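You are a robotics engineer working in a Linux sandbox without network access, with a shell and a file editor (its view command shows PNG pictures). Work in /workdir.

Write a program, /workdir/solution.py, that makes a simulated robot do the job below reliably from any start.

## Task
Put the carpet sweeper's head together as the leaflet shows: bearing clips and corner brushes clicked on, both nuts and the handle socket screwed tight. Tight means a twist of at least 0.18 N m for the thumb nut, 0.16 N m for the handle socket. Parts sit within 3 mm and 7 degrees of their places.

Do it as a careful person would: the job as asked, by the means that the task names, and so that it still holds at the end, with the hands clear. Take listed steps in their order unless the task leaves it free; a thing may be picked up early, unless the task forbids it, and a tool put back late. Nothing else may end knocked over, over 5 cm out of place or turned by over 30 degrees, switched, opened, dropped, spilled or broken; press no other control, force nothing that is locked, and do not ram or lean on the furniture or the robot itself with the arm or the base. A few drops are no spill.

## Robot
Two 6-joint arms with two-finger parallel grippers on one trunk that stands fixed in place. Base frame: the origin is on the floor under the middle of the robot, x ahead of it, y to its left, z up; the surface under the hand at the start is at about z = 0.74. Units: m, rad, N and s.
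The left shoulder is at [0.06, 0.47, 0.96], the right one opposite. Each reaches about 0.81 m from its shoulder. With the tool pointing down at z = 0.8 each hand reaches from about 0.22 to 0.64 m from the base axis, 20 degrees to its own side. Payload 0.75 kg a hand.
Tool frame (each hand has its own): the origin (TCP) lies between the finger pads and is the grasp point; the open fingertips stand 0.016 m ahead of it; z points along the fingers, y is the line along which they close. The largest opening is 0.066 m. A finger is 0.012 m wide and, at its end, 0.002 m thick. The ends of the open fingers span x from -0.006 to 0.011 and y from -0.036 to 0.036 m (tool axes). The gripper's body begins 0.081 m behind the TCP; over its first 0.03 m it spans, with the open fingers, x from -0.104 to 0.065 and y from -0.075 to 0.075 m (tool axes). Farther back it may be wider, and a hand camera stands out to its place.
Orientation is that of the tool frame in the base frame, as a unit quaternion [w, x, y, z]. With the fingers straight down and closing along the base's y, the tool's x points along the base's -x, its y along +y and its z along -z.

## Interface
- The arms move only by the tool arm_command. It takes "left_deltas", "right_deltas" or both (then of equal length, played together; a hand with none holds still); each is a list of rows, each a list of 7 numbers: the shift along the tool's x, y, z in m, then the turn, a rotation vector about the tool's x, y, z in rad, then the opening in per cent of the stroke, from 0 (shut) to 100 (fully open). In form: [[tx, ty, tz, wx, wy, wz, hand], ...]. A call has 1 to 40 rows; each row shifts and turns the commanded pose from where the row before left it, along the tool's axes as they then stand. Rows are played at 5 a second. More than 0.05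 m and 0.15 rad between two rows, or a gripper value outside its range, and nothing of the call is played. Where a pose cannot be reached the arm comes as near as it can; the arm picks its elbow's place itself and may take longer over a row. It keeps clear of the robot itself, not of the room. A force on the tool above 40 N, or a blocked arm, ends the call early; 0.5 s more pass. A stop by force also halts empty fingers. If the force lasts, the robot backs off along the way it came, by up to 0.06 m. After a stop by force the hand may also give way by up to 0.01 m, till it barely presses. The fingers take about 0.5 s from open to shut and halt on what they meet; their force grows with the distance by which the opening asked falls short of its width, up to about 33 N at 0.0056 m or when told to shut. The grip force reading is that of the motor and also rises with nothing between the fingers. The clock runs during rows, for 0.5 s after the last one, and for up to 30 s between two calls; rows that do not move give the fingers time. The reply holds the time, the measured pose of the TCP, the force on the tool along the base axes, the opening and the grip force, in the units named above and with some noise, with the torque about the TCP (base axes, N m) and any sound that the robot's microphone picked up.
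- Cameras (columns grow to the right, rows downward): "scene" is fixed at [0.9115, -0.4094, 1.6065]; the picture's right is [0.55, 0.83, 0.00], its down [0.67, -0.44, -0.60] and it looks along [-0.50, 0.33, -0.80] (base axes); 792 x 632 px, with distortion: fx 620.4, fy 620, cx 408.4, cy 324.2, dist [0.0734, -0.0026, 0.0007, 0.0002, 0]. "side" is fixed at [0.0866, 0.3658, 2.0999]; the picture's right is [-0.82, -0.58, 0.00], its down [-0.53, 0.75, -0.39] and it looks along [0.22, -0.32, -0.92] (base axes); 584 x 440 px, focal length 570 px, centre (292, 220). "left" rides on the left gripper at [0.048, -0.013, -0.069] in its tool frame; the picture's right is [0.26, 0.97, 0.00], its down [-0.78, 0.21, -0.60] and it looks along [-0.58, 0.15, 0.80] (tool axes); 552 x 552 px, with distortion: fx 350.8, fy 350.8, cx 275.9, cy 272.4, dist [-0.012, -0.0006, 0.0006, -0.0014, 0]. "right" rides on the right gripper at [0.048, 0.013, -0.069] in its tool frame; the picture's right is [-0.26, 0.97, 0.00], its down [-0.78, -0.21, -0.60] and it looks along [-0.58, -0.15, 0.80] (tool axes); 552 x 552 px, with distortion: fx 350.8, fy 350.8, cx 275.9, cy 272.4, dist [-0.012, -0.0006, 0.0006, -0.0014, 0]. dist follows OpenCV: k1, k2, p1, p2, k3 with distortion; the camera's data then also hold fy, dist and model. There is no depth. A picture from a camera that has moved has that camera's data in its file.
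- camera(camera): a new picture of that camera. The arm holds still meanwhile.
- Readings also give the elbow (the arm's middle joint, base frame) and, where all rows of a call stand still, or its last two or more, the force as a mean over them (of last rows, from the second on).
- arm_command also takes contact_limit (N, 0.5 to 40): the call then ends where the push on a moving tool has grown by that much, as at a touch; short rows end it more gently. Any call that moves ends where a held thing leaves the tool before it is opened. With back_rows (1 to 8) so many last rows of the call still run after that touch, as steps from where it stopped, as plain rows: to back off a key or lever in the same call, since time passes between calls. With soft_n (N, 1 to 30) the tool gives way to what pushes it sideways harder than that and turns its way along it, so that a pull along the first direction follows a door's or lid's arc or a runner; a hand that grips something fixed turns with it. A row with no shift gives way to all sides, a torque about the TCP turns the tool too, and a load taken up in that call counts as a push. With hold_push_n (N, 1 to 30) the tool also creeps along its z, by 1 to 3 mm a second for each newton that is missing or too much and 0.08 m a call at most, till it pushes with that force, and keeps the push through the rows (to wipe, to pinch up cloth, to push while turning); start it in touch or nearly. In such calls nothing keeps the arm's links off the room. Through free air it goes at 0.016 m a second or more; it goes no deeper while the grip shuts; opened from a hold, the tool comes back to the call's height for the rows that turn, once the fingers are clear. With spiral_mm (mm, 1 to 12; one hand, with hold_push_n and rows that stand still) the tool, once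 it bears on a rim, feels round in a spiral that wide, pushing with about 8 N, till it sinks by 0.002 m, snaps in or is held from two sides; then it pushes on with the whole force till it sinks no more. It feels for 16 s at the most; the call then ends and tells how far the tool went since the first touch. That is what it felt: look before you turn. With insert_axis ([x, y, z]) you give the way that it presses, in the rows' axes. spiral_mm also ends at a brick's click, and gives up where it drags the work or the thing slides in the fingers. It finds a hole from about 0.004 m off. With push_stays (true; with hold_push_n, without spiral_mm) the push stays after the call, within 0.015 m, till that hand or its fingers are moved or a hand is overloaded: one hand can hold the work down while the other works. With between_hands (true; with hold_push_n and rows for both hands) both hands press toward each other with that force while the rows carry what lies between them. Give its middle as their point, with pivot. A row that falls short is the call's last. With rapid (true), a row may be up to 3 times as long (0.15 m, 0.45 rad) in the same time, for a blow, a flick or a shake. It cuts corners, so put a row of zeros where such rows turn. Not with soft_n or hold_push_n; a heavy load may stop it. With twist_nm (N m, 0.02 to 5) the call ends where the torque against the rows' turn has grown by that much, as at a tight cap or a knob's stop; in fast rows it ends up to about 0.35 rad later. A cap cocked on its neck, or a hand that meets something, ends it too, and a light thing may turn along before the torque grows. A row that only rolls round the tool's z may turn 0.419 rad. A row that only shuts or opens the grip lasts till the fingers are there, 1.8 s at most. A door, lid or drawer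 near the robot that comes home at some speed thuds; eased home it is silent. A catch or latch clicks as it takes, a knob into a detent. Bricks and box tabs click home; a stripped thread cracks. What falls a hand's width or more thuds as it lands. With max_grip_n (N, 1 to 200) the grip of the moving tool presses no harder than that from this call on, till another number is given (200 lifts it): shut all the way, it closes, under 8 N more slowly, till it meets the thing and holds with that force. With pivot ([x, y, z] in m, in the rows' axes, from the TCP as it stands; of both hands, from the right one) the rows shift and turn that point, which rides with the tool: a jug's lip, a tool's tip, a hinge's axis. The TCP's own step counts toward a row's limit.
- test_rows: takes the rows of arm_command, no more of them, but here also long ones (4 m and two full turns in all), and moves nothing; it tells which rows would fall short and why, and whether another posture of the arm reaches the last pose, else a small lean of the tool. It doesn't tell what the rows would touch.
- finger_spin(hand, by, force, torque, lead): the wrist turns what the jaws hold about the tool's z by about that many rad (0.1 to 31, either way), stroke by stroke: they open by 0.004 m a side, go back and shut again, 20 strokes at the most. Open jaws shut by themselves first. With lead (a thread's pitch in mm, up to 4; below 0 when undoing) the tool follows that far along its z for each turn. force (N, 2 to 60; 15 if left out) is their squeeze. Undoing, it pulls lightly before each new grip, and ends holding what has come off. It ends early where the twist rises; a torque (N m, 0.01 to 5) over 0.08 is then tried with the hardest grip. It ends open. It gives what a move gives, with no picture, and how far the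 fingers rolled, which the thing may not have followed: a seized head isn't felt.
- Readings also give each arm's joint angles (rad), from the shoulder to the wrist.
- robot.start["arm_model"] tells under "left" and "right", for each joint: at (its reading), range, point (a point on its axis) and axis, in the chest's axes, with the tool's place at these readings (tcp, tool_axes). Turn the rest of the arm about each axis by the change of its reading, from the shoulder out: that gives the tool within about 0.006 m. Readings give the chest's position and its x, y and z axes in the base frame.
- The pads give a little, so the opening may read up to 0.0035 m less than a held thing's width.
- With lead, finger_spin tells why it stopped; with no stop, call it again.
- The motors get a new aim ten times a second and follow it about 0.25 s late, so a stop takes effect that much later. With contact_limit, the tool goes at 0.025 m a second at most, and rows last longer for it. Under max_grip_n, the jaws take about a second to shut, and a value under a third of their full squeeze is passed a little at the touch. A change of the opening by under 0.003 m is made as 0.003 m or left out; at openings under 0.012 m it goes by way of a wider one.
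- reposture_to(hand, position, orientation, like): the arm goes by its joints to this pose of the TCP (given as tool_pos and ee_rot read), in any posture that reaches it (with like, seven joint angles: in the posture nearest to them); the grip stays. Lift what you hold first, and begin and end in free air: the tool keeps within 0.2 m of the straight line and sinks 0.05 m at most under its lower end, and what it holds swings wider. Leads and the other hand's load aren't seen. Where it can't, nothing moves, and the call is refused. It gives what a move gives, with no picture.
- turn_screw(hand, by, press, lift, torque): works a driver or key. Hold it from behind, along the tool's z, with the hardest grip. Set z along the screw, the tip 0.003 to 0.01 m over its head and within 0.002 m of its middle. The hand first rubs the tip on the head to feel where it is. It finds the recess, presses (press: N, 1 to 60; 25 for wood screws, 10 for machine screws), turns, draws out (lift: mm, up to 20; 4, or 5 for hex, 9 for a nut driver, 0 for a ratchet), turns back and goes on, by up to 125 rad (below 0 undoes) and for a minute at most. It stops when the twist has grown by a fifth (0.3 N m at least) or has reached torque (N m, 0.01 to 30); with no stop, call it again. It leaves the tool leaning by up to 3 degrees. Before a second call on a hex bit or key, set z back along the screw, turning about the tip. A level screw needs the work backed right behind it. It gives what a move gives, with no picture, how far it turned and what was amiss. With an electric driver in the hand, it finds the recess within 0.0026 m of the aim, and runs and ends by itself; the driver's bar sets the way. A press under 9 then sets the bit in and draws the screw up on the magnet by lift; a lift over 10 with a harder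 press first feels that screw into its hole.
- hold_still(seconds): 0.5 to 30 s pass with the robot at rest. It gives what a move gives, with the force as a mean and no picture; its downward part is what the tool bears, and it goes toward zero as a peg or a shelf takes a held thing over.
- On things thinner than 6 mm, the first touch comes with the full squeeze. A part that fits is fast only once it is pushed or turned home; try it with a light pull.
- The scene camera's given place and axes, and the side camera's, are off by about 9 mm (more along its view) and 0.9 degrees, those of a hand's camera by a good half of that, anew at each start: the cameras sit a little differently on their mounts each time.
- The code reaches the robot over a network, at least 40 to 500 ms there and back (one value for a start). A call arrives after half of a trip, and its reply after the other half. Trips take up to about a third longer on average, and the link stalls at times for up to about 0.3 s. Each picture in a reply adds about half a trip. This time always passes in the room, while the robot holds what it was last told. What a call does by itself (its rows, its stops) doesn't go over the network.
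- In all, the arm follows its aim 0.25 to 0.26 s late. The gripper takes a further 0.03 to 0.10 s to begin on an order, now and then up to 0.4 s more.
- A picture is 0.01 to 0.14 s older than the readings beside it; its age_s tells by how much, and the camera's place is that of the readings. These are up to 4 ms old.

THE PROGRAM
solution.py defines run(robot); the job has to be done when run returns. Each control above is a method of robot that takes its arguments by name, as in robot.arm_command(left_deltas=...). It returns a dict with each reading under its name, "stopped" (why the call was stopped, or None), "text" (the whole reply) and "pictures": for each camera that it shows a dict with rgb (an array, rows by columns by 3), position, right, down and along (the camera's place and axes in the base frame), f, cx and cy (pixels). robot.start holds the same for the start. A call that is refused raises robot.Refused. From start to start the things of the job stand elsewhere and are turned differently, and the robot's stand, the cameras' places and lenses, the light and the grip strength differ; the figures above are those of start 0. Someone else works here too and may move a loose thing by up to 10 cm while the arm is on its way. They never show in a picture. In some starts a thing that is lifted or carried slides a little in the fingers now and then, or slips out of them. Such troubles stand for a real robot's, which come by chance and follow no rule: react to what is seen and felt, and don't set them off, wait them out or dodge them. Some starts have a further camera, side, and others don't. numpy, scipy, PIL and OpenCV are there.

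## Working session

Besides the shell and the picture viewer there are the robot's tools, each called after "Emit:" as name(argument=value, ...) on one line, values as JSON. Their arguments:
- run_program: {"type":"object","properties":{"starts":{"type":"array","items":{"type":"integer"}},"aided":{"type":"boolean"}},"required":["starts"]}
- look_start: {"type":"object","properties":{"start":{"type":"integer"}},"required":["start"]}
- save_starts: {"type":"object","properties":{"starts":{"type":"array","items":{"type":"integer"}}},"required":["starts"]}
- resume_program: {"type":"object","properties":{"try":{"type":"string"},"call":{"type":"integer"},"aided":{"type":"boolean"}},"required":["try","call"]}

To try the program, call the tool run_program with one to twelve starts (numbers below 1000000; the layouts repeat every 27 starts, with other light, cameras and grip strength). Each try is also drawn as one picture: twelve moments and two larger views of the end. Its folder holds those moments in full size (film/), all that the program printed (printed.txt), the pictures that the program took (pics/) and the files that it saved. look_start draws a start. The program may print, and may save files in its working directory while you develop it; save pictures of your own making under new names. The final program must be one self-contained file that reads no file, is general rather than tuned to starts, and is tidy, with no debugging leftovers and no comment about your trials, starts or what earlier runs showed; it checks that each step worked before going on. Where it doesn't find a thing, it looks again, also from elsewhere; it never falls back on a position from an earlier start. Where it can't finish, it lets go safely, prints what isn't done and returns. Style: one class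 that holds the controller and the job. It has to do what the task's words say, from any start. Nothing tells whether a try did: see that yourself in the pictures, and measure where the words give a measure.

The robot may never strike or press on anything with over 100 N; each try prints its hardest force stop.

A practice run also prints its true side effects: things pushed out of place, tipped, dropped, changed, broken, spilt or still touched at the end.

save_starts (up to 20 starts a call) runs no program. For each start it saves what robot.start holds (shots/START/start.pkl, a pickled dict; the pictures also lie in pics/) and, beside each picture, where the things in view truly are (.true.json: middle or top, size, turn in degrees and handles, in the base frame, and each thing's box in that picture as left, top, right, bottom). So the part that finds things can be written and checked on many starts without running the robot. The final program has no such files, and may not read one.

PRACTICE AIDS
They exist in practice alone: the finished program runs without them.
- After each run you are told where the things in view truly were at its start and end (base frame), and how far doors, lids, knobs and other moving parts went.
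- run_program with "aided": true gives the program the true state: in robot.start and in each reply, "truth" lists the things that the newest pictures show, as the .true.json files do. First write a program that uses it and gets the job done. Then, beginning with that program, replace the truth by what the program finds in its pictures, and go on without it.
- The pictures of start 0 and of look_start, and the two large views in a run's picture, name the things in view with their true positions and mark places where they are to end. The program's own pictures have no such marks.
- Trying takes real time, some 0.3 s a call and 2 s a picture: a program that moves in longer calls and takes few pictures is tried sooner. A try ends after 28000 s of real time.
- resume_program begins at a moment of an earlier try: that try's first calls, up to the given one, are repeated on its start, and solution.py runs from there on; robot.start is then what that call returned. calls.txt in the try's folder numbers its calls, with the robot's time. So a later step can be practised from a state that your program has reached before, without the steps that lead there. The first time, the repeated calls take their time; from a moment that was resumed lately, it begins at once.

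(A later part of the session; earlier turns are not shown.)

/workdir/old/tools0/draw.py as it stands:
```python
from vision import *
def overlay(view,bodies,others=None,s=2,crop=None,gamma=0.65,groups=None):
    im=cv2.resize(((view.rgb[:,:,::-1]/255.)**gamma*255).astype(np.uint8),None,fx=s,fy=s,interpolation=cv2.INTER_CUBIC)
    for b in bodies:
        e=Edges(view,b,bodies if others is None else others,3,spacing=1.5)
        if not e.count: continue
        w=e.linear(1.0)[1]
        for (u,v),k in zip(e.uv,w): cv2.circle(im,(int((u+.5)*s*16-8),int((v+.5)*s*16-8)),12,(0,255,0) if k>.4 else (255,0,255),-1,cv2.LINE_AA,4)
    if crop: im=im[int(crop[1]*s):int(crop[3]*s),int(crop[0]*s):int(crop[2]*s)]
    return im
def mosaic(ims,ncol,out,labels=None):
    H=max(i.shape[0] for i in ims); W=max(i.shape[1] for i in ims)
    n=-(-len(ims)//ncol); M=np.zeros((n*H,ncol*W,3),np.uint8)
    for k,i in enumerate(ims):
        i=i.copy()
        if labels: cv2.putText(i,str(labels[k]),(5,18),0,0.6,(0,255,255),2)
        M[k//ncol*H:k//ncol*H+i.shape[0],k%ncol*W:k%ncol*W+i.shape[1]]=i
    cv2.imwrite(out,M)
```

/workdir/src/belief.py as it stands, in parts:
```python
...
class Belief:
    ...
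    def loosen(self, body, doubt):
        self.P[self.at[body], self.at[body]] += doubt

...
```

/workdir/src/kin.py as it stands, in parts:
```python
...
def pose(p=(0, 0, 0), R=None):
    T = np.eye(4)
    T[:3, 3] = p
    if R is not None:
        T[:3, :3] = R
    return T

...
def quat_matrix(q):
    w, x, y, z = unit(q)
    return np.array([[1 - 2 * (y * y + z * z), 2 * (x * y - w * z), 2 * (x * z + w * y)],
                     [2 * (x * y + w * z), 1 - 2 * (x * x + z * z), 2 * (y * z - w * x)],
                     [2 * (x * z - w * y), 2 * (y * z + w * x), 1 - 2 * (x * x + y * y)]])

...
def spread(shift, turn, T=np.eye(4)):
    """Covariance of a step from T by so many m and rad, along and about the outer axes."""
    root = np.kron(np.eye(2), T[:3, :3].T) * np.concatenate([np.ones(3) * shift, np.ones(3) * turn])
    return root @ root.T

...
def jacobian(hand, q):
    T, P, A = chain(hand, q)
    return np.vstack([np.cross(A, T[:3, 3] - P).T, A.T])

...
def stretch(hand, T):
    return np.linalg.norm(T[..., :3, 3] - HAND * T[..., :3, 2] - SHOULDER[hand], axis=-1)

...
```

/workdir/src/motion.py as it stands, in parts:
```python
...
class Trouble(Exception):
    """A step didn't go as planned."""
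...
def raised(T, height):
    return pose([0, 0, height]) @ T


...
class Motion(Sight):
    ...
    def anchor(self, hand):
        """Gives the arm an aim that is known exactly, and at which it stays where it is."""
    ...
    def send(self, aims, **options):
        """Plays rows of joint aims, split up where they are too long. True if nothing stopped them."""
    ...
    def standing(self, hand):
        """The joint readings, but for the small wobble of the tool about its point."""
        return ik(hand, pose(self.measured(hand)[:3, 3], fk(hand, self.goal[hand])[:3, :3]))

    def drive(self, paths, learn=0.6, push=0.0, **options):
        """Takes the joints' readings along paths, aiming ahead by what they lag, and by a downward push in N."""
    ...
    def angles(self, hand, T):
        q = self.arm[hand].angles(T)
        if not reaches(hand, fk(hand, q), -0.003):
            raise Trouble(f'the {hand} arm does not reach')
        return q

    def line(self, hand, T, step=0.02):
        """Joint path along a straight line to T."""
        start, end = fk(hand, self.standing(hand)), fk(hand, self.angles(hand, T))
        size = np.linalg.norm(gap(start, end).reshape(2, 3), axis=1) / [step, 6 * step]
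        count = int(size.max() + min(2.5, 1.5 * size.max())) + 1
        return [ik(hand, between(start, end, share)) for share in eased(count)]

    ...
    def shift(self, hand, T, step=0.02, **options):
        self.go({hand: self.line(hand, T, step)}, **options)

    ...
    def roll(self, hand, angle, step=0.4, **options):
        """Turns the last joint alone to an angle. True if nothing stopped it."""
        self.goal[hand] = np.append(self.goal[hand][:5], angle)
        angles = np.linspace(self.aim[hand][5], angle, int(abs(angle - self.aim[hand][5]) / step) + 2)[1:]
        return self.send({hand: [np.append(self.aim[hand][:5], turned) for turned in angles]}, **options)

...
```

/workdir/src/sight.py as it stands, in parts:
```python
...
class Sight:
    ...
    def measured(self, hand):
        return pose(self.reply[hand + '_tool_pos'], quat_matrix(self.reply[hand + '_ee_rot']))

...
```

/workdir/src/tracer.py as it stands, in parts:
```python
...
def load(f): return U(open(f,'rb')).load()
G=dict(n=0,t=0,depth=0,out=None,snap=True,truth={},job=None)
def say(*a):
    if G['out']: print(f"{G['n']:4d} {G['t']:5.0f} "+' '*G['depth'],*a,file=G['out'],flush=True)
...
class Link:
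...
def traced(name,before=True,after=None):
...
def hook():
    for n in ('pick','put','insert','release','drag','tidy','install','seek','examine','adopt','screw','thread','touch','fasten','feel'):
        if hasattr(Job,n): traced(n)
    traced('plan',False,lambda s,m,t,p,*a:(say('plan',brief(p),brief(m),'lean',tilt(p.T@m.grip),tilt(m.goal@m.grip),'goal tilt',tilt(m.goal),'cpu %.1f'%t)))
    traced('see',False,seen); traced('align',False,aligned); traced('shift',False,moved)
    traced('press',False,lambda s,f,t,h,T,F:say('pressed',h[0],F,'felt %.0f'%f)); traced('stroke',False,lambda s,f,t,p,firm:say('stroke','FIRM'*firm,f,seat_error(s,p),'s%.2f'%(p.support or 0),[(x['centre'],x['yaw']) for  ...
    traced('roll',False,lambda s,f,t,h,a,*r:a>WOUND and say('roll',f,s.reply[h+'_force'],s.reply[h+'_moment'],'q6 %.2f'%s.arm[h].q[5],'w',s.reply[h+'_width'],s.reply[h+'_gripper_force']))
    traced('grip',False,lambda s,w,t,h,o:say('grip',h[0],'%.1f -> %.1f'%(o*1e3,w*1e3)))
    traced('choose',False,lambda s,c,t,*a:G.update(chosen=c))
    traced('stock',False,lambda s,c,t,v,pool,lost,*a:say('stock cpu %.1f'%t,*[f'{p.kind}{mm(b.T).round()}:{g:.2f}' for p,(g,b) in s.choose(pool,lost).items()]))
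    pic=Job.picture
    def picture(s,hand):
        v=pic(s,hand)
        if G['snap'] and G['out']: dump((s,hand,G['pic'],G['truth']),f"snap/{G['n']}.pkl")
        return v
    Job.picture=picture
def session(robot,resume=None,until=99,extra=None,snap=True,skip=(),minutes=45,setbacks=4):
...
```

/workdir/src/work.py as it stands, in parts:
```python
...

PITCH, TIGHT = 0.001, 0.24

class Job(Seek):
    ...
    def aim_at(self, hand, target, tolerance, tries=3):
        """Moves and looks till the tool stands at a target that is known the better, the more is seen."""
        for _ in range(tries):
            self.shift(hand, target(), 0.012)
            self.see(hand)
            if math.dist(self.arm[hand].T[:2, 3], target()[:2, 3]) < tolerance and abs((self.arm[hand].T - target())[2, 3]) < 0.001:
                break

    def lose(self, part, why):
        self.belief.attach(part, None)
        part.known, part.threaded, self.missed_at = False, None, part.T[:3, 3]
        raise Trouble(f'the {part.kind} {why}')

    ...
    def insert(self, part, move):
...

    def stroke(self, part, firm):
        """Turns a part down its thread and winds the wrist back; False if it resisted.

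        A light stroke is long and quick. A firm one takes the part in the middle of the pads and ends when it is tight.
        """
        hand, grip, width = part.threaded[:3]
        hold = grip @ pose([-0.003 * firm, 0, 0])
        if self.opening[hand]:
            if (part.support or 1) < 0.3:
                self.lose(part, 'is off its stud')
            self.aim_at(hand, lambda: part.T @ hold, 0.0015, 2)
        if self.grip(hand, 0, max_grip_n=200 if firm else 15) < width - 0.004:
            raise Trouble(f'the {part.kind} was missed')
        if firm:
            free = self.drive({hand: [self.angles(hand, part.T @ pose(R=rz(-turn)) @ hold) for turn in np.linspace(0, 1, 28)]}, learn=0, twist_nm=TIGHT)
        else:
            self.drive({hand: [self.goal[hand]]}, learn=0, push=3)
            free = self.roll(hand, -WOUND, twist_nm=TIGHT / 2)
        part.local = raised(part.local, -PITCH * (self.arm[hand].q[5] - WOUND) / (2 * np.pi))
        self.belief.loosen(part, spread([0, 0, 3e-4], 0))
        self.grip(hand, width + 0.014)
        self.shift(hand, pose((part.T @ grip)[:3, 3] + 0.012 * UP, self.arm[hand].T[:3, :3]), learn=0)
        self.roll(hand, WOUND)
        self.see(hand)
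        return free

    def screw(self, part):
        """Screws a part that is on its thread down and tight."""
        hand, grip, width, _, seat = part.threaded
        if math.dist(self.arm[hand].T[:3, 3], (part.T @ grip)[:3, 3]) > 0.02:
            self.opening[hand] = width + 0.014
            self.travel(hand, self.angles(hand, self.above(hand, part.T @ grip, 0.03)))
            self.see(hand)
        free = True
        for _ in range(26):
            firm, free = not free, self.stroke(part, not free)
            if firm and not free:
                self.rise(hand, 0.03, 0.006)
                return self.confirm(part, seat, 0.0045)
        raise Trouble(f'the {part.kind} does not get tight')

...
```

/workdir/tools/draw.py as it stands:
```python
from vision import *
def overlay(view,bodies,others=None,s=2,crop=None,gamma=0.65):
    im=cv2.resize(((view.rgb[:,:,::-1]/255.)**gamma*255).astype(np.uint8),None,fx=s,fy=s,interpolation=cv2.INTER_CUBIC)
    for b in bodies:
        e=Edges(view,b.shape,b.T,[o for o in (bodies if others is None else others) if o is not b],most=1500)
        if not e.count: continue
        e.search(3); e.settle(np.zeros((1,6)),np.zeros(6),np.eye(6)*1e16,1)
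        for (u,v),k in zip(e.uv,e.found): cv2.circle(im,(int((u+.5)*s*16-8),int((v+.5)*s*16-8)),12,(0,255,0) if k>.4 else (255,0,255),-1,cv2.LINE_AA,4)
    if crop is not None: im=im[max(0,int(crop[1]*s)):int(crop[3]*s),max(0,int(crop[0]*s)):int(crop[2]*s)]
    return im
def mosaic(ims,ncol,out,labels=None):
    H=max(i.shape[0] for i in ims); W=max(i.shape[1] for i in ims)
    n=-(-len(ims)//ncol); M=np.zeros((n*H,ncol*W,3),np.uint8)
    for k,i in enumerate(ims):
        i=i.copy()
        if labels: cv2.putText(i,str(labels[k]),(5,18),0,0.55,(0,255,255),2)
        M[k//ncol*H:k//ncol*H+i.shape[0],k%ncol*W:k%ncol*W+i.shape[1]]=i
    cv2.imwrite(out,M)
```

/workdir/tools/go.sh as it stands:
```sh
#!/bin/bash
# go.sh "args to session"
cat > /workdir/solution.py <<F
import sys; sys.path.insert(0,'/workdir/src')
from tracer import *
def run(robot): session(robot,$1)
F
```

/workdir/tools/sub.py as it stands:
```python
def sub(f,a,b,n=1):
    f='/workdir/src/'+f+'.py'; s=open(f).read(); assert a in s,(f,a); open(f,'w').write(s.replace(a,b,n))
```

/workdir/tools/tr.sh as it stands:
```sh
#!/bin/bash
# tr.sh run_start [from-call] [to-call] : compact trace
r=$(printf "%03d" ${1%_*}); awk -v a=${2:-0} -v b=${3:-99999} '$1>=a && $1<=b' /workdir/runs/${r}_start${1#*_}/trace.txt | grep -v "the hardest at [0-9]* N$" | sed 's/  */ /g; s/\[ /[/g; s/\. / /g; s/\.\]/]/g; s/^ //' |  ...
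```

```bash
cd /workdir; W=150 tools/tr.sh 30_0 352 392 | grep -v "see r"; W=150 tools/tr.sh 30_0 415 425; W=150 tools/tr.sh 30_0 570 586;  python tools/snap.py -c nut -n 4 -s 330 30_0:419,441,461,572
```

```text
352 596 stroke True [0.4 -0.4 4.7] [-0 -0.1 3 ] s0.73 [([0.276, -0.263, 0.755], -110.0)]
353 598 shift r miss [-0.7 -1.2 0 ] F [3 0 3] w40.0 
355 601 grip r 0.0 -> 26.3
357 605 roll True [7.2, 3.7, 6.5] [-0.03, -0.04, 0.06] q6 2.63 w 0.0263 16.1
358 606 grip r 40.0 -> 40.3
359 607 shift r miss [-0.4 -0.9 0.1] F [-1 0 -5] w40.3 
361 611 stroke True [0.5 -0.4 3.7] [-0 -0.1 3 ] s0.71 [([0.276, -0.263, 0.755], -110.0)]
362 613 shift r miss [1.7 -0.1 7.4] F [-6 -4 0] w40.3 
364 614 shift r miss [1.7 -0 6.8] F [7 4 -1] w40.3 
366 617 grip r 0.0 -> 25.2
368 621 roll True [-6.6, -4.3, 4.4] [-0.06, 0.02, 0.05] q6 2.64 w 0.0252 12.0
369 622 grip r 40.0 -> 40.0
370 623 shift r miss [0.3 1.5 0.1] F [-2 0 -5] w40.0 
372 627 stroke True [0.7 -0.3 2.6] [-0.1 -0.1 3 ] s0.71 [([0.276, -0.263, 0.755], -110.0)]
373 629 shift r miss [0.1 0.7 -2 ] F [4 2 4] w40.0 
375 630 shift r miss [-0.6 1 -1.6] F [0 1 -5] w40.0 
377 633 grip r 0.0 -> 26.3
379 637 roll True [16.1, 8.5, 0.3] [-0.19, 0.14, 0.06] q6 2.63 w 0.026 12.5
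380 638 grip r 40.0 -> 40.0
381 639 shift r miss [-0.1 -0.4 2.4] F [-2 -0 -5] w40.0 
383 643 stroke True [0.7 -0.3 2 ] [-0.1 -0.2 3 ] s0.71 [([0.276, -0.263, 0.755], -110.0)]
384 645 shift r miss [-0.8 -0.5 -0.1] F [3 2 3] w40.0 
386 647 grip r 0.0 -> 26.0
388 652 roll True [-1.4, -1.0, 3.2] [-0.02, 0.1, 0.05] q6 2.63 w 0.026 12.8
389 653 grip r 40.0 -> 40.0
390 654 shift r miss [-2.2 -1.3 -9.4] F [-11 -3 -2] w40.0 
392 657 stroke True [0.8 -0.4 1.3] [-0.1 -0.2 3 ] s0.66 [([0.276, -0.263, 0.755], -110.0)]
415 686 see r b0.79 f0.63 
415 686 stroke False [0.8 -0.3 0.5] [-0.1 -0.4 3 ] s0.75 [([0.276, -0.263, 0.755], -110.0)]
416 688 shift r miss [0.9 0.5 3.3] F [16 7 -1] w40.6 
417 688 see r b0.74 f0.63 
418 689 shift r miss [0.2 0.5 2.4] F [16 9 -1] w40.6 
419 689 see r b0.75 f0.57 
420 691 grip r 0.0 -> 24.7
422 699 grip r 40.0 -> 40.0
423 700 shift r miss [-0.1 0.6 3.8] F [10 6 -1] w40.0 
425 701 see r b0.76 f0.59 
425 701 stroke FIRM True [0.8 -0.1 0.5] [-0.2 -0.5 3 ] s0.71 [([0.276, -0.263, 0.755], -110.0)]
570 911 see r b0.85 f0.00 yoke:0.16
570 911 stroke False [0.6 0.2 1.8] [-0 -0.5 -1.5] s0.67 [([0.391, -0.2, 0.839], -65.0)]
571 912 shift r miss [-0.3 1.1 -0.7] F [2 2 4] w40.3 
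572 912 see r b0.83 f0.00 comb:0.45 yoke:0.14
573 914 grip r 0.0 -> 25.2
575 921 grip r 40.0 -> 39.8
576 922 shift r miss [-0.8 0.2 1.6] F [-0 -1 -6] w39.8 
578 924 see r b0.85 f0.00 
578 924 stroke FIRM True [0.6 0.4 1.7] [-0 -0.6 -1.5] s0.69 [([0.391, -0.2, 0.839], -75.0)]
579 926 shift r miss [-0.3 -1.2 0.7] F [1 -0 4] w39.8 
580 926 see r b0.82 f0.00 
581 928 grip r 0.0 -> 26.0
583 931 !! arm_command stopped in row 7 (right hand): the torque grew by the amount asked ([0.18, -0.12, 0.0], 0.0031)
584 932 roll False [3.1, 0.9, -0.3] [-0.09, 0.03, 0.07] q6 -0.87 w 0.0 26.0
585 933 grip r 40.0 -> 40.0
586 934 shift r miss [0.2 0.1 0.6] F [-0 -2 -6] w40.0 Traceback (most recent call last):
  File "/workdir/tools/snap.py", line 22, in <module>
    j,h=get(run,n); v=j.see(h); B=[b for b in j.bodies() if b.kind not in('room','platform','palm')]; D=[] if A.r else B
        ~~~^^^^^^^
  File "/workdir/tools/snap.py", line 9, in get
    j,hand,pic,truth=load(f'/workdir/runs/{run}/snap/{n}.pkl'); j.robot=Still(pic); j.truth=truth
                     ~~~~^^^^^^^^^^^^^^^^^^^^^^^^^^^^^^^^^^^^^
  File "/workdir/src/tracer.py", line 15, in load
    def load(f): return U(open(f,'rb')).load()
                          ~~~~^^^^^^^^
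FileNotFoundError: [Errno 2] No such file or directory: '/workdir/runs/030_start0/snap/441.pkl'
```

View /workdir/v/a.png

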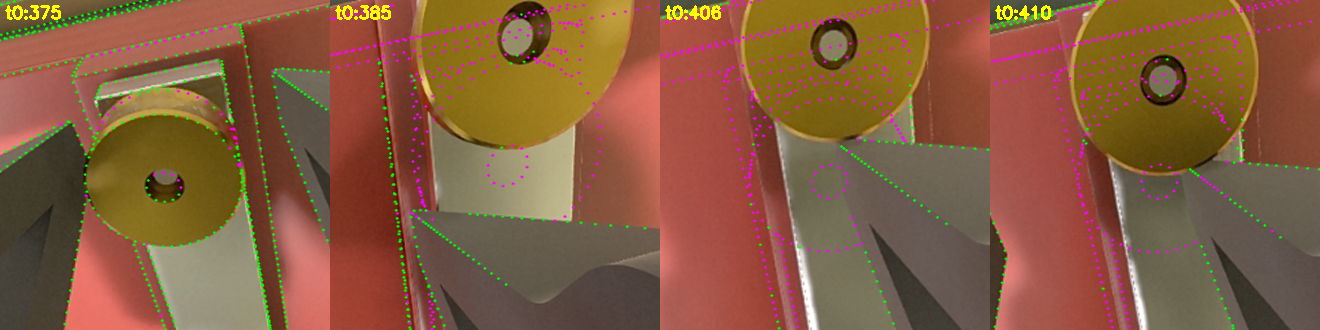

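```bash
cd /workdir; cat > /tmp/m.py <<'E'
import sys,pickle; sys.path.insert(0,'src')
from tracer import *
np.set_printoptions(precision=1,suppress=True,linewidth=200)
f=open('runs/030_start0/mech.pkl','rb'); L=[]
while 1:
    try: L.append(pickle.load(f))
    except EOFError: break
for i,e in enumerate(L[int(sys.argv[1]):int(sys.argv[2])],int(sys.argv[1])):
    for h,aim,r in e:
        T=pose(r['_tool_pos'],quat_matrix(r['_ee_rot'])); q=ik(h,T)
        print(i,'pos',T[:3,3]*1e3,'aimz %.1f'%(fk(h,aim)[2,3]*1e3),'aim-q-sag',(aim-q-lag(h,q,0))*1e3,'q6 %.2f'%q[5],'w%.0f'%(r['_width']*1e3),np.round(r['_force']))
print(lag(h,q,1)-lag(h,q,0)*1,lag(h,q,1)*1e3-lag(h,q,0)*1e3)
E
python /tmp/m.py 24 72
```

```text
Traceback (most recent call last):
  File "/tmp/m.py", line 10, in <module>
    T=pose(r['_tool_pos'],quat_matrix(r['_ee_rot'])); q=ik(h,T)
           ~^^^^^^^^^^^^^
KeyError: '_tool_pos'
```

```bash
cd /workdir; sed -i "s/r\['_/r['/g" /tmp/m.py; python /tmp/m.py 24 72
```

```text
24 pos [ 553.1 -211.9  857.5] aimz 866.0 aim-q-sag [-2.6 20.9 -5.3  1.   4.2 -0.2] q6 -2.65 w26 [4. 2. 5.]
25 pos [ 552.6 -211.8  858.9] aimz 885.3 aim-q-sag [ -0.2 -14.9   1.9  -0.5  -3.8  -2. ] q6 -2.65 w26 [ 3.  2. -4.]
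26 pos [ 552.7 -210.9  859.9] aimz 885.3 aim-q-sag [ -0.9 -13.4   2.5  -1.3  -2.8   8.9] q6 2.64 w25 [ 4.  4. -5.]
27 pos [ 552.6 -211.1  859.1] aimz 885.3 aim-q-sag [ -1.3 -10.6  -5.4   0.5   4.6   1.5] q6 2.65 w40 [17.  8.  0.]
28 pos [ 553.6 -212.1  873.8] aimz 905.9 aim-q-sag [ -0.9 -18.6 -10.   -1.5   9.2  -1.6] q6 2.65 w40 [-2. -0. -5.]
29 pos [ 554.2 -213.   878.4] aimz 905.9 aim-q-sag [  0.4 -14.8  -1.7  -0.5  -1.4 -10. ] q6 -2.64 w40 [18.  9.  0.]
30 pos [ 552.2 -213.   859.5] aimz 863.7 aim-q-sag [ 1.9 29.1 -6.1  3.9  2.5  3.1] q6 -2.65 w40 [3. 0. 3.]
31 pos [ 551.8 -212.   855.2] aimz 863.7 aim-q-sag [ 0.6 21.1 -5.5  1.9  6.4  4.4] q6 -2.65 w26 [-5. -3.  1.]
32 pos [ 551.9 -211.9  855.3] aimz 862.5 aim-q-sag [ -0.6  27.5 -13.2   1.8   8.8   4.6] q6 -2.65 w26 [-15.  -7.   0.]
33 pos [ 553.4 -212.3  854.2] aimz 862.5 aim-q-sag [ 2.8 18.2  0.8 -1.7  1.9 18.7] q6 2.63 w26 [7. 4. 6.]
34 pos [ 553.4 -212.4  854. ] aimz 862.5 aim-q-sag [ 2.4 16.7  3.  -0.1 -0.2  2.8] q6 2.65 w40 [-3. -1.  0.]
35 pos [ 552.4 -212.8  871.3] aimz 902.9 aim-q-sag [  2.6 -12.6 -19.9   0.2  10.9   4.2] q6 2.65 w40 [-1.  0. -5.]
36 pos [ 554.1 -211.7  877.6] aimz 902.9 aim-q-sag [  1.4 -11.7   0.2   1.5  -2.5  -8.4] q6 -2.64 w40 [-3. -2. -4.]
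37 pos [ 555.4 -211.5  866. ] aimz 872.6 aim-q-sag [ 2.7 21.9 -0.4  0.4  1.3  6.7] q6 -2.65 w40 [-6. -4.  0.]
38 pos [ 555.2 -211.5  865.6] aimz 887.4 aim-q-sag [ 3.9 -8.9  6.3 -0.8 -3.8  1.1] q6 -2.66 w40 [ 7.  4. -1.]
39 pos [ 554.4 -211.8  864.2] aimz 887.4 aim-q-sag [ 2.8 -4.7 -6.4  1.8  5.4  4.1] q6 -2.66 w25 [3. 2. 0.]
40 pos [ 554.1 -211.8  863.9] aimz 864.2 aim-q-sag [ 3.3 34.2 -2.4  2.3  2.   4.8] q6 -2.66 w25 [ 1. -1.  7.]
41 pos [ 553.4 -210.7  861.9] aimz 864.2 aim-q-sag [ 0.3 27.5  3.5  5.1 -2.6  8.1] q6 2.64 w25 [-7. -4.  4.]
42 pos [ 552.9 -210.7  859. ] aimz 864.2 aim-q-sag [ 0.7 23.4  1.5  3.  -0.4  2.7] q6 2.65 w40 [4. 2. 3.]
43 pos [ 553.5 -210.5  869.9] aimz 901.6 aim-q-sag [ -0.8 -25.1   3.7  -1.5  -2.1  -0.3] q6 2.64 w40 [-2.  0. -5.]
44 pos [ 554.4 -210.9  874.7] aimz 901.6 aim-q-sag [ -0.4 -17.9   6.3   0.2  -5.3  -3.9] q6 -2.65 w40 [-2. -2. -5.]
45 pos [ 553.6 -210.4  855.5] aimz 859.5 aim-q-sag [-1.9 19.3 13.6  5.5 -8.  -0.2] q6 -2.65 w40 [4. 2. 4.]
46 pos [ 552.9 -210.3  856.4] aimz 890.2 aim-q-sag [ -3.2 -24.5  -4.3   1.4   5.8  -3.5] q6 -2.65 w40 [ 0.  1. -5.]
47 pos [ 553.5 -210.2  858.3] aimz 890.2 aim-q-sag [ -1.7 -24.2   1.5  -1.9   1.2   4.2] q6 -2.66 w26 [ 5.  1. -0.]
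48 pos [ 553.5 -210.4  858.2] aimz 885.3 aim-q-sag [ -2.1 -18.8   7.3  -4.3   0.9   2.6] q6 -2.66 w26 [16.  9.  0.]
49 pos [ 552.4 -212.   857.7] aimz 885.3 aim-q-sag [ -1.2 -12.9  -5.8  -0.9   5.5  20.7] q6 2.63 w26 [16.  8.  0.]
50 pos [ 552.5 -212.   858. ] aimz 885.3 aim-q-sag [ -1.8 -14.7  -1.4   0.8   1.4   6.2] q6 2.64 w40 [ 9.  5. -2.]
51 pos [ 553.1 -212.2  871.4] aimz 903.3 aim-q-sag [ -1.9 -14.6 -17.1   1.1  12.3   3.6] q6 2.64 w40 [-2. -0. -5.]
52 pos [ 554.6 -212.5  876.8] aimz 903.3 aim-q-sag [ -0.6 -14.3   0.6   1.2  -2.7  -9.4] q6 -2.64 w40 [16.  8.  0.]
53 pos [ 552.2 -212.4  857.3] aimz 861.8 aim-q-sag [ 0.9 23.8  2.8  1.2 -3.5  3.7] q6 -2.65 w40 [3. 2. 3.]
54 pos [ 551.8 -212.   854.3] aimz 861.8 aim-q-sag [-0.7 21.1 -2.1  2.9  3.4  2.4] q6 -2.65 w26 [-12.  -5.   0.]
55 pos [ 552.  -211.9  854.3] aimz 860.9 aim-q-sag [ -2.4  27.3 -11.    1.4   7.3   2.9] q6 -2.65 w26 [-15.  -6.   1.]
56 pos [ 552.3 -212.5  853.6] aimz 860.9 aim-q-sag [-0.8 20.1  0.3  1.4 -3.2 19.1] q6 2.63 w26 [-1. -1.  3.]
57 pos [ 552.6 -212.3  852.8] aimz 860.9 aim-q-sag [-0.1 19.8 -1.9 -1.   1.5 11.5] q6 2.64 w40 [5. 3. 2.]
58 pos [ 551.  -213.1  859.3] aimz 875.7 aim-q-sag [ -0.2  13.6 -18.4  -0.7   9.6   2.5] q6 2.63 w40 [-11.  -3.  -2.]
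59 pos [ 552.6 -212.4  863.1] aimz 875.7 aim-q-sag [ -1.3  13.   -3.9   1.8   1.4 -11.3] q6 -2.64 w40 [-8. -4. -1.]
60 pos [ 553.  -211.8  855.3] aimz 883.2 aim-q-sag [  1.6 -23.5  13.2  -2.  -10.7   6. ] q6 -2.65 w40 [18.  8. -1.]
61 pos [ 553.5 -211.3  859.9] aimz 888.0 aim-q-sag [ -0.6 -20.3   6.7   0.5   0.6   3.2] q6 -2.66 w40 [17.  9. -1.]
62 pos [ 553.4 -211.5  860.5] aimz 888.0 aim-q-sag [ -0.4 -18.9   6.    0.5  -0.1   3.4] q6 -2.66 w26 [17.  8. -0.]
63 pos [ 553.6 -211.5  860.4] aimz 882.9 aim-q-sag [ -1.5 -14.6  14.5   1.3  -8.9   2.4] q6 -2.66 w26 [15.  7.  2.]
64 pos [ 552.8 -211.4  859.8] aimz 882.9 aim-q-sag [-0.5 -9.2  1.9 -2.9  0.5 16.1] q6 2.63 w25 [10.  6. -0.]
65 pos [ 551.9 -212.2  858.4] aimz 882.9 aim-q-sag [-1.3 -6.  -8.9  0.8  6.6  1.8] q6 2.65 w40 [15.  7.  0.]
66 pos [ 553.3 -211.4  869.1] aimz 901.3 aim-q-sag [ -2.8 -22.2  -3.7   1.8   1.5  -0.5] q6 2.64 w40 [-0.  0. -5.]
67 pos [ 554.9 -211.6  872.8] aimz 901.3 aim-q-sag [ -0.7 -17.9   0.8  -0.5   0.8  -2.7] q6 -2.65 w40 [11.  6. -2.]
68 pos [ 552.9 -212.9  854.7] aimz 859.2 aim-q-sag [ 0.8 25.8 -1.1 -0.4  1.4 -0.3] q6 -2.65 w40 [4. 1. 2.]
69 pos [ 552.4 -212.2  854.1] aimz 863.1 aim-q-sag [ 0.9 20.6 -6.7  0.6  1.7  0.5] q6 -2.65 w40 [-15.  -8.  -0.]
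70 pos [ 552.5 -212.1  854. ] aimz 863.1 aim-q-sag [ 0.8 19.8 -5.5  0.6  1.3  0.4] q6 -2.65 w26 [ 1. -1.  3.]
71 pos [ 552.6 -212.   854. ] aimz 860.3 aim-q-sag [-0.6 25.7 -6.9  0.1  4.4  2.4] q6 -2.65 w26 [-14.  -6.  -1.]
[0. 0. 0. 0. 0. 0.] [ 2.  24.   5.5  2.5  3.   2.8]
```

```bash
cd /workdir; cat > /tmp/m2.py <<'E'
import sys; sys.path[:0]=['/workdir/src','/workdir/tools']
from tracer import *
class Still:
    def __init__(s,p): s.p=p
    def camera(s,camera): return s.p
for n in (361,363,365):
    j,h,pic,tr=load(f'runs/030_start0/snap/{n}.pkl'); j.robot=Still(pic); a=j.arm[h].T.copy(); j.see(h)
    p=[p for p in j.parts if p.threaded][0]; T=p.T@p.threaded.grip
    print(n,'see moved',(j.arm[h].T-a)[:3,3]*1e3,'target-now',(T-j.arm[h].T)[:3,3]*1e3,'way',j.way[h],'trim',j.trim[h]*1e3)
    print((np.array(j.line(h,T,0.012))-j.standing(h))*1e3, (j.standing(h)-j.arm[h].q)*1e3, stretch(h,j.measured(h)), j.arm[h].error[:10]*1e3)
E
python /tmp/m2.py
```

```text
361 see moved [-0.9 -0.8  0.1] target-now [ -0.3   0.5 -18.8] way [ 0.3 -0.8 -1.   0.9  1.   1. ] trim [ 0.3  3.2 -5.9 -0.   4.1  0.6]
[[  0.5  -0.6  17.8  -0.7 -20.2   0.2]
 [  1.3  -0.5  44.2  -1.8 -51.5   0.6]
 [  1.8   0.1  57.6  -2.3 -68.2   0.8]
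 [  1.9   0.3  62.3  -2.5 -74.    0.9]] [ -0.2   8.7 -16.3   0.5  14.9  -7.4] 0.5792348322390454 [ 41.    2.8  -2.4 -69.5 -49.2 -29.    0.2  -0.5   1.   -6.9]
363 see moved [ 0.3  0.1 -0.3] target-now [-1.8  0.  -7.2] way [ 0.9  0.2  1.  -0.8 -1.   1. ] trim [ 1.1  1.7  1.7  0.1 -3.   0.3]
[[  1.5  -2.4  22.1  -0.7 -19.7  -4.5]
 [  2.   -3.1  29.6  -1.  -26.6  -6. ]] [ -0.9  15.  -28.1   2.3  26.7   3.6] 0.5748347174856145 [ 40.9   2.5  -2.3 -69.5 -49.2 -29.    0.2  -0.5   0.8  -6.9]
365 see moved [ 0.1 -0.   0.1] target-now [-1.6  0.1 -7. ] way [ 1.  -0.9  1.  -0.9 -1.  -1. ] trim [ 1.8  0.1  7.5  0.2 -8.7  0.2]
[[  1.4  -2.3  21.3  -0.7 -19.5  -0.2]
 [  1.9  -2.9  28.5  -0.9 -26.3  -0.2]] [ -0.5  14.8 -27.8   1.2  26.4   3.8] 0.5746231575498362 [ 40.9   2.4  -2.2 -69.5 -49.2 -29.    0.2  -0.6   0.7  -6.9]
```

```bash
cd /workdir; cat >> /tmp/m.py <<'E'
print()
for i,e in enumerate(L[int(sys.argv[1]):int(sys.argv[2])],int(sys.argv[1])):
    for h,aim,r in e:
        T=pose(r['tool_pos'],quat_matrix(r['ee_rot'])); q=ik(h,T); qj=np.delete(r['joint angles'],2)
        print(i,'joint-ik',(qj-q)*1e3,'aim-joint-sag',(aim-qj-lag(h,q,0))*1e3, 'fk(j)-pos',(fk(h,qj)-T)[:3,3]*1e3)
print(r)
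E
python /tmp/m.py 27 40 | tail -15
```

```text
27 joint-ik [-1.4  3.5 -3.6  2.3  0.5 -2.5] aim-joint-sag [  0.1 -14.1  -1.8  -1.9   4.1   4. ] fk(j)-pos [ 0.6 -0.1 -0.9]
28 joint-ik [ 1.   4.4 -5.4 -0.5  3.1  0.4] aim-joint-sag [ -1.8 -23.   -4.7  -1.    6.1  -2. ] fk(j)-pos [ 0.   0.5 -0.9]
29 joint-ik [ 0.2  2.2 -2.1 -0.5  0.5 -1. ] aim-joint-sag [  0.2 -17.    0.4  -0.   -1.9  -9. ] fk(j)-pos [ 0.2  0.1 -0.6]
30 joint-ik [-0.7  1.2 -1.7  0.4 -0.6 -1.2] aim-joint-sag [ 2.6 27.8 -4.4  3.5  3.1  4.3] fk(j)-pos [ 0.5 -0.1 -0.2]
31 joint-ik [-0.   0.2  0.9  0.5 -1.8  0.2] aim-joint-sag [ 0.6 20.9 -6.4  1.5  8.1  4.3] fk(j)-pos [ 0.1  0.1 -0.4]
32 joint-ik [-0.4 -1.3  1.8 -0.6 -3.9 -0.7] aim-joint-sag [ -0.2  28.8 -15.    2.5  12.6   5.2] fk(j)-pos [ 0.6 -0.1  0.1]
33 joint-ik [ 1.1  1.3 -1.2 -1.1  1.3 -1.3] aim-joint-sag [ 1.8 16.9  2.  -0.5  0.6 20. ] fk(j)-pos [-0.3  0.3 -0.4]
34 joint-ik [ 0.7 -0.2 -0.9  0.4 -0.9 -1.2] aim-joint-sag [ 1.8 16.9  4.  -0.6  0.6  4. ] fk(j)-pos [0.2 0.6 0.4]
35 joint-ik [ 1.2  2.  -0.5  0.8 -1.6  0.4] aim-joint-sag [  1.4 -14.6 -19.4  -0.6  12.4   3.7] fk(j)-pos [-0.2  0.8 -1. ]
36 joint-ik [-0.   0.8  0.6 -0.9 -0.9 -0.4] aim-joint-sag [  1.4 -12.5  -0.4   2.4  -1.6  -8. ] fk(j)-pos [ 0.1 -0.2 -0.6]
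37 joint-ik [-1.   2.7 -1.   0.6  0.3 -1.5] aim-joint-sag [ 3.7 19.2  0.7 -0.2  1.   8.2] fk(j)-pos [ 0.2 -0.4 -1.2]
38 joint-ik [-1.2  3.2 -3.3  0.7  1.9 -0.6] aim-joint-sag [  5.1 -12.    9.6  -1.6  -5.7   1.7] fk(j)-pos [ 0.4 -0.4 -0.8]
39 joint-ik [-0.4  0.4 -0.9  1.4 -1.9  0.5] aim-joint-sag [ 3.1 -5.1 -5.4  0.5  7.3  3.7] fk(j)-pos [0.5 0.3 0. ]
{'tool_pos': [0.5544, -0.2118, 0.8642], 'ee_rot': [-0.02, 0.999, -0.015, -0.028], 'force': [3.3, 1.8, 0.1], 'mean force': [9.17, 4.07, 0.12], 'moment': [0.07, -0.23, 0.04], 'width': 0.0252, 'gripper_force': 12.8, 'joint angles': [0.459, 0.866, 0.0, 0.855, 0.063, 1.45, -2.66], 'elbow': [0.299, -0.3519, 1.1092], "joints allow a turn about the tool's z of": [5.585, -0.349]}
```

```bash
cd /workdir; python - <<'E'
import sys; sys.path.insert(0,'tools')
from sub import sub
sub('motion','''        return ik(hand, pose(self.measured(hand)[:3, 3], fk(hand, self.goal[hand])[:3, :3]))
''','''        q, T = self.arm[hand].q, self.measured(hand)
        play = lag(hand, q, 1) - lag(hand, q, 0)
        wobble = np.linalg.pinv(np.linalg.inv(jacobian(hand, q))[:, 3:] / play[:, None]) @ ((q - self.goal[hand]) / play)
        return ik(hand, pose(T[:3, 3], rot(-wobble) @ T[:3, :3]))
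''')
sub('work','''        if firm:
            free = self.drive''','''        self.anchor(hand)
        if firm:
            free = EXPERIMENT(self, part, hold) and self.drive''')
E
cat > solution.py <<'E'
import sys; sys.path.insert(0,'/workdir/src')
from tracer import *
import work
def EXPERIMENT(s,part,hold):
    h,grip,width=part.threaded[:3]
    for k,(dx,dz,F) in enumerate(((3,0,33),(0,0,33),(5,0,33),(3,2.5,33),(3,0,22),(1.5,1,33))):
        hold=grip@pose([-dx/1e3,0,dz/1e3])
        if k:
            s.grip(h,width+0.014); s.shift(h,raised(part.T@grip,0.012),learn=0); s.see(h)
            s.aim_at(h,lambda:part.T@hold,0.001,3); s.grip(h,0,max_grip_n=200 if F>30 else F); s.anchor(h)
        s.picture(h); y=[x['yaw'] for x in G['truth'] if 'nut' in x['name']]
        out=[]; T0=s.arm[h].T
        for turn in np.arange(0,0.8,0.06):
            T=pose(part.T[:3,3])@pose(R=rz(-turn))@pose(-part.T[:3,3])@T0
            q=s.angles(h,T); s.goal[h]=q; s.send({h:[q+lag(h,q,0)]})
            out.append((s.reply[h+'_moment'][2]*100,(s.aim[h][5]-s.arm[h].q[5])*1e3,s.reply[h+'_width']*1e3,*gap(T,s.arm[h].T)[:3]*1e3))
            if s.reply[h+'_width']<0.019: break
        s.picture(h); y+=[x['yaw'] for x in G['truth'] if 'nut' in x['name']]
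        say('EXP',dx,dz,F,'yaw',y,'at',gap(part.T@grip,T0)[:3]*1e3)
        for name,row in zip(('Mz','lag','w','x','y','z'),np.array(out).T): say('EXP  ',name,row.round(0 if name in('Mz','lag') else 1))
    s.grip(h,width+0.014)
    raise RuntimeError('end')
work.EXPERIMENT=EXPERIMENT
def run(robot): session(robot,resume=(25,19),skip=(20,),until=21,minutes=20,setbacks=0)
E
```

```text
(no output)
```

Emit:
resume_program(try="025_start0", call=306, aided=true)

```text
start 0: the program ran to its end; ended at 790 s after 235 calls; force stops 0; side effects: none; picture: runs/031_start0/film.png
truly, at the start (base frame, m): brush roller middle [0.62, -0.335, 0.773], turned 0.0 degrees; sweeper wheel middle [0.529, -0.245, 0.773], turned 0.0 degrees; sweeper wheel middle [0.529, -0.303, 0.773], turned 0.0 degrees; fluff pan middle [0.422, 0.353, 0.771], turned -74.0 degrees; brush comb middle [0.415, 0.135, 0.771], turned -90.0 degrees; sweeper wheel middle [0.529, -0.361, 0.773], turned 0.0 degrees; sweeper wheel middle [0.529, -0.419, 0.773], turned 0.0 degrees; fluff pan middle [0.352, 0.315, 0.771], turned -90.0 degrees; brush comb middle [0.355, 0.135, 0.771], turned -90.0 degrees; sweeper hood middle [0.57, 0.275, 0.772], turned -90.0 degrees; handle yoke middle [0.415, -0.085, 0.775], turned 0.0 degrees; bearing clip middle [0.4, -0.324, 0.752], turned -68.0 degrees; corner brush middle [0.381, -0.243, 0.759], turned -104.0 degrees; thumb nut middle [0.314, 0.085, 0.752], turned 154.0 degrees; bearing clip middle [0.453, -0.189, 0.752], turned 113.0 degrees; corner brush middle [0.392, -0.46, 0.759], turned 90.0 degrees
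truly, at the end (base frame, m): brush roller middle [0.523, -0.515, 0.773], turned -2.0 degrees; sweeper wheel middle [0.435, -0.422, 0.773], turned -2.0 degrees; sweeper wheel middle [0.434, -0.48, 0.773], turned -2.0 degrees; fluff pan middle [0.344, 0.178, 0.771], turned -76.0 degrees; brush comb middle [0.331, -0.039, 0.771], turned -92.0 degrees; sweeper wheel middle [0.432, -0.538, 0.773], turned -2.0 degrees; sweeper wheel middle [0.43, -0.596, 0.773], turned -2.0 degrees; fluff pan middle [0.317, 0.063, 0.771], turned -2.0 degrees; brush comb middle [0.271, -0.038, 0.771], turned -92.0 degrees; sweeper hood middle [0.472, -0.204, 0.799], turned 88.0 degrees; handle yoke middle [0.47, -0.204, 0.841], turned 89.0 degrees; bearing clip middle [0.304, -0.498, 0.752], turned -71.0 degrees; corner brush middle [0.394, -0.075, 0.774], turned -151.0 degrees; thumb nut middle [0.391, -0.202, 0.839], turned -79.0 degrees; bearing clip middle [0.36, -0.364, 0.752], turned 113.0 degrees; corner brush middle [0.387, -0.329, 0.774], turned 27.0 degrees
```

```bash
cd /workdir; W=150 tools/tr.sh 31_0 318 | grep "EXP\|!!\|TROU\|Err" | cut -d' ' -f3-; W=150 tools/tr.sh 31_0 330 | grep "shift r" | cut -d' ' -f6-8 | tr '\n' ' '
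```

```text
!! arm_command stopped in row 6 (right hand): the torque grew by the amount asked ([0.05, -0.07, -0.18], 0.0252)
EXP 3 0 33 yaw [-52.0, -63.0] at [-3.6 -0 0 ]
EXP Mz [-1 31 38 36 32 30 20 15 9 1 26 43 46 48]
EXP lag [-0 24 26 32 23 24 19 14 8 13 22 36 37 42]
EXP w [25.5 25.5 25.5 25.7 25.7 26 25.7 25.5 25.2 25 25 25 25 25 ]
EXP x [0 0 -0.1 -0.2 -0.9 -1.2 -1.3 -1.3 -0.9 -1 -1.1 -1.2 -1.5 -1.5]
EXP y [0 0.1 0.2 -0.3 -0.8 -0.7 -0.6 -0.4 -0.1 0.1 0.3 0.4 0.3 0.3]
EXP z [-0.1 -0.1 -0.1 0.1 -0.2 -0.2 -0.5 -0.4 -0.5 -0.6 -0.7 -0.8 -1 -1.1]
EXP 0 0 33 yaw [-63.0, -64.0] at [0.3 0.2 1.3]
EXP Mz [-2 27 32 48 43 47 30 15 16 18 23 26 9 -16]
EXP lag [-0 18 27 35 31 34 25 15 9 17 22 27 16 -5]
EXP w [24.7 24.7 24.7 25 25.2 25.5 25.5 25.2 25 24.4 24.4 24.4 23.9 22.4]
EXP x [-0.1 0.2 -0.3 -0.4 -0.1 0.2 1.1 1.8 2.8 3.4 4.1 4.5 6 7.6]
EXP y [-0 -0.2 -0.6 -1.1 -0.8 -0.4 -0.1 0.2 1 1 0.6 0.4 0.8 0.7]
EXP z [-0 -0 -0.1 -0.2 -0.3 -0.3 -0.2 -0.3 -0.6 -0.6 -0.4 -0.4 -0.5 -0.5]
EXP 5 0 33 yaw [-64.0, -66.0] at [-5.1 0.5 0.7]
EXP Mz [-2 11 29 37 41 42 39 25 11 8 18 25 -4]
EXP lag [-0 13 23 38 36 34 35 30 4 10 16 22 9]
EXP w [25 24.7 24.7 25 25.2 25.5 25.5 25.5 24.7 24.2 24.2 23.9 17.7]
EXP x [-0.1 -0.4 -1 -1.3 -1.6 -2.3 -2.9 -3.7 -4.3 -5.1 -5.9 -6.1 -11.2]
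EXP y [-0 0.2 -0.3 -0.4 -0.5 -0.7 -0.7 -1 -0.7 -0.7 -0.6 -0.7 -1.4]
EXP z [-0.1 -0.1 0.1 0 -0.4 -0.5 -0.8 -0.9 -1 -1.1 -1.3 -1.9 -2 ]
EXP 3 2.5 33 yaw [-66.0, -76.0] at [-3.4 0.3 3.7]
EXP Mz [-3 12 29 33 38 46 48 45 41 37 32 24 16 9]
EXP lag [-0 13 20 28 35 35 40 37 35 29 27 18 18 15]
EXP w [25.2 25 25 25 25 25 25 25.2 25.5 25.7 26 26 25.7 25.5]
EXP x [0 0 0.1 -0.1 -0.3 -0.6 -1 -1.5 -1.9 -2.4 -2.3 -2.4 -2.3 -2.2]
EXP y [0 0.1 0 -0.6 -0.6 -0.5 -0.7 -1.2 -1.2 -1.3 -1.1 -0.8 -0.5 -0.1]
EXP z [0 -0 0.1 0 0.1 0.3 0.3 0.4 0.4 -0.1 -0.1 -0.3 -0.3 -0.4]
EXP 3 0 22 yaw [-76.0, -77.0] at [-2.9 0.3 2.2]
EXP Mz [-2 15 9 5 13 23 29 28 23 18 17 11 8 2]
EXP lag [-0 10 11 11 7 20 28 23 19 18 19 12 12 9]
EXP w [26 26 25.7 25.5 25.2 25.2 25.2 25.5 25.7 26 26 26 26 25.7]
EXP x [0 -0.1 -0.1 -0.2 -0.4 -0.7 -1.2 -1.3 -1.3 -1.3 -1.2 -1 -0.9 -0.8]
EXP y [0 0.1 0.1 0.2 -0 -0.1 -0.4 -0.6 -0.4 -0.4 -0.2 -0.2 -0.1 -0 ]
EXP z [0 -0.1 -0.1 -0.2 -0.4 -0.5 -0.5 -0.7 -1.2 -1.4 -1.5 -2 -2.2 -2.3]
EXP 1.5 1 33 yaw [-77.0, -79.0] at [-1.4 -0.1 2.3]
EXP Mz [1 17 14 12 5 22 37 53 47 40 37 30 14 9]
EXP lag [-0 14 15 14 7 19 36 38 39 30 27 28 16 11]
EXP w [25.7 25.7 25.5 25.5 25 24.7 24.7 25 25.2 25.5 25.7 25.7 25.2 25 ]
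EXP x [-0.1 -0.6 -1 -0.9 -0.7 -0.4 0.2 0.6 1.2 1.8 2.4 3 4.4 5 ]
EXP y [-0 -0.1 0.1 0.1 -0.1 -0.1 0.1 0.3 0.5 0.7 0.7 0.7 0.7 1.1]
EXP z [-0 0.1 0 0 -0.8 -0.9 -0.9 -1 -1.1 -1 -1.1 -1.3 -1.3 -1.3]
[0 -0.1 -0.9] [0.1 0.6 1.2] [-0.1 -0.2 -0.9] [-0.4 -0.1 0.2] [0.2 -0.5 0.1] [-0.3 0 -0.4] [-0 -0.7 0.8] [-0.7 -0.2 1.1] [0.4 -0.7 1.1] [-0.6 -1 -1.7] [-0.1 0.2 -0.4] [-0 -0.2 0.4] [0.2 -0.6 -0.2] [0.3 0 1 [-0.5 -0.2 -1.7] [0.7 1 1.3] [0.4 -1 0.6] [-0.3 -0.6 0.9] [0.2 -0.7 -0.5] [-0.1 0.9 2.1] [0.1 -0.6 -0.3] [-1.1 0.6 0.4] [0.1 0.1 -0.7] [0.5 -0.3 0.1] [1 -0.3 -0.9] [0.4 1.4 2.1] [0.6 0.6 -0.8] 
```

```bash
cd /workdir; python - <<'E'
import sys; sys.path.insert(0,'tools')
from sub import sub
s=open('src/work.py').read()
a=s.index('    def stroke('); b=s.index('    def screw(')
s=s[:a]+'''    def wrench(self, hand, part):
        """Turns what the fingers hold on by small steps, and gives the highest twist that it has borne."""
        axis, twist = pose(part.T[:3, 3]), 0
        for T in [axis @ pose(R=rz(-turn)) @ inv(axis) @ self.arm[hand].T for turn in np.arange(0.06, 0.8, 0.06)]:
            self.goal[hand] = self.angles(hand, T)
            if not self.send({hand: [self.goal[hand] + lag(hand, self.goal[hand], 0)]}):
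                break
            twist = max(twist, -self.measured(hand)[:3, 2] @ self.reply[hand + '_moment'])
            if twist > 1.25 * TIGHT:
                break
        return twist

    def stroke(self, part, firm):
        """Turns a part down its thread and winds the wrist back; False if it resisted.

        A light stroke is long and quick. A firm one takes the part in the middle of the pads and ends when it is tight.
        """
        hand, grip, width = part.threaded[:3]
        if self.opening[hand]:
            if (part.support or 1) < 0.3:
                self.lose(part, 'is off its stud')
            self.aim_at(hand, lambda: part.T @ grip @ pose(firm * np.array([-0.0025, 0, 0.001])), 0.0012, 2)
        if self.grip(hand, 0, max_grip_n=200 if firm else 15) < width - 0.004:
            raise Trouble(f'the {part.kind} was missed')
        self.anchor(hand)
        if firm:
            free = self.wrench(hand, part) < TIGHT
        else:
            self.drive({hand: [self.goal[hand]]}, learn=0, push=3)
            free = self.roll(hand, -WOUND, twist_nm=0.12)
        part.local = raised(part.local, -PITCH * (self.arm[hand].q[5] - WOUND) / (2 * np.pi))
        self.belief.loosen(part, spread([0, 0, 3e-4], 0))
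        self.grip(hand, width + 0.014)
        self.shift(hand, pose((part.T @ grip)[:3, 3] + 0.012 * UP, self.arm[hand].T[:3, :3]), learn=0)
        self.roll(hand, WOUND)
        self.see(hand)
        return free

'''+s[b:]
s=s.replace('PITCH, TIGHT = 0.001, 0.24','PITCH = 0.001\nTIGHT = 0.28  # N m as read: the twist that is asked, the friction of the wrist and a margin')
open('src/work.py','w').write(s)
sub('tracer',"    traced('roll',","    traced('wrench',False,lambda s,f,t,h,p:say('twist %.2f'%f,s.reply[h+'_width']))\n    traced('roll',")
E
tools/go.sh "resume=(25,19),minutes=40,setbacks=0"
```

```text
(no output)
```

Emit:
resume_program(try="025_start0", call=306, aided=true)

```text
start 0: the program ran to its end; ended at 1053 s after 355 calls; force stops 0; side effects: none; picture: runs/032_start0/film.png
truly, at the start (base frame, m): brush roller middle [0.62, -0.335, 0.773], turned 0.0 degrees; sweeper wheel middle [0.529, -0.245, 0.773], turned 0.0 degrees; sweeper wheel middle [0.529, -0.303, 0.773], turned 0.0 degrees; fluff pan middle [0.422, 0.353, 0.771], turned -74.0 degrees; brush comb middle [0.415, 0.135, 0.771], turned -90.0 degrees; sweeper wheel middle [0.529, -0.361, 0.773], turned 0.0 degrees; sweeper wheel middle [0.529, -0.419, 0.773], turned 0.0 degrees; fluff pan middle [0.352, 0.315, 0.771], turned -90.0 degrees; brush comb middle [0.355, 0.135, 0.771], turned -90.0 degrees; sweeper hood middle [0.57, 0.275, 0.772], turned -90.0 degrees; handle yoke middle [0.415, -0.085, 0.775], turned 0.0 degrees; bearing clip middle [0.4, -0.324, 0.752], turned -68.0 degrees; corner brush middle [0.381, -0.243, 0.759], turned -104.0 degrees; thumb nut middle [0.314, 0.085, 0.752], turned 154.0 degrees; bearing clip middle [0.453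, -0.189, 0.752], turned 113.0 degrees; corner brush middle [0.392, -0.46, 0.759], turned 90.0 degrees
truly, at the end (base frame, m): brush roller middle [0.618, -0.334, 0.773], turned 0.0 degrees; sweeper wheel middle [0.527, -0.245, 0.773], turned 0.0 degrees; sweeper wheel middle [0.528, -0.303, 0.773], turned 0.0 degrees; fluff pan middle [0.417, 0.353, 0.771], turned -74.0 degrees; brush comb middle [0.411, 0.135, 0.771], turned -90.0 degrees; sweeper wheel middle [0.528, -0.361, 0.773], turned 0.0 degrees; sweeper wheel middle [0.528, -0.419, 0.773], turned 0.0 degrees; fluff pan middle [0.393, 0.237, 0.771], turned 0.0 degrees; brush comb middle [0.351, 0.135, 0.771], turned -90.0 degrees; sweeper hood middle [0.558, -0.025, 0.799], turned 90.0 degrees; handle yoke middle [0.556, -0.025, 0.841], turned 90.0 degrees; bearing clip middle [0.398, -0.324, 0.752], turned -66.0 degrees; corner brush middle [0.477, 0.103, 0.774], turned -150.0 degrees; thumb nut middle [0.477, -0.024, 0.839], turned 93.0 degrees; bearing clip middle [0.451, -0.189, 0.752], turned 112.0 degrees; corner brush middle [0.476, -0.151, 0.774], turned 29.0 degrees
```

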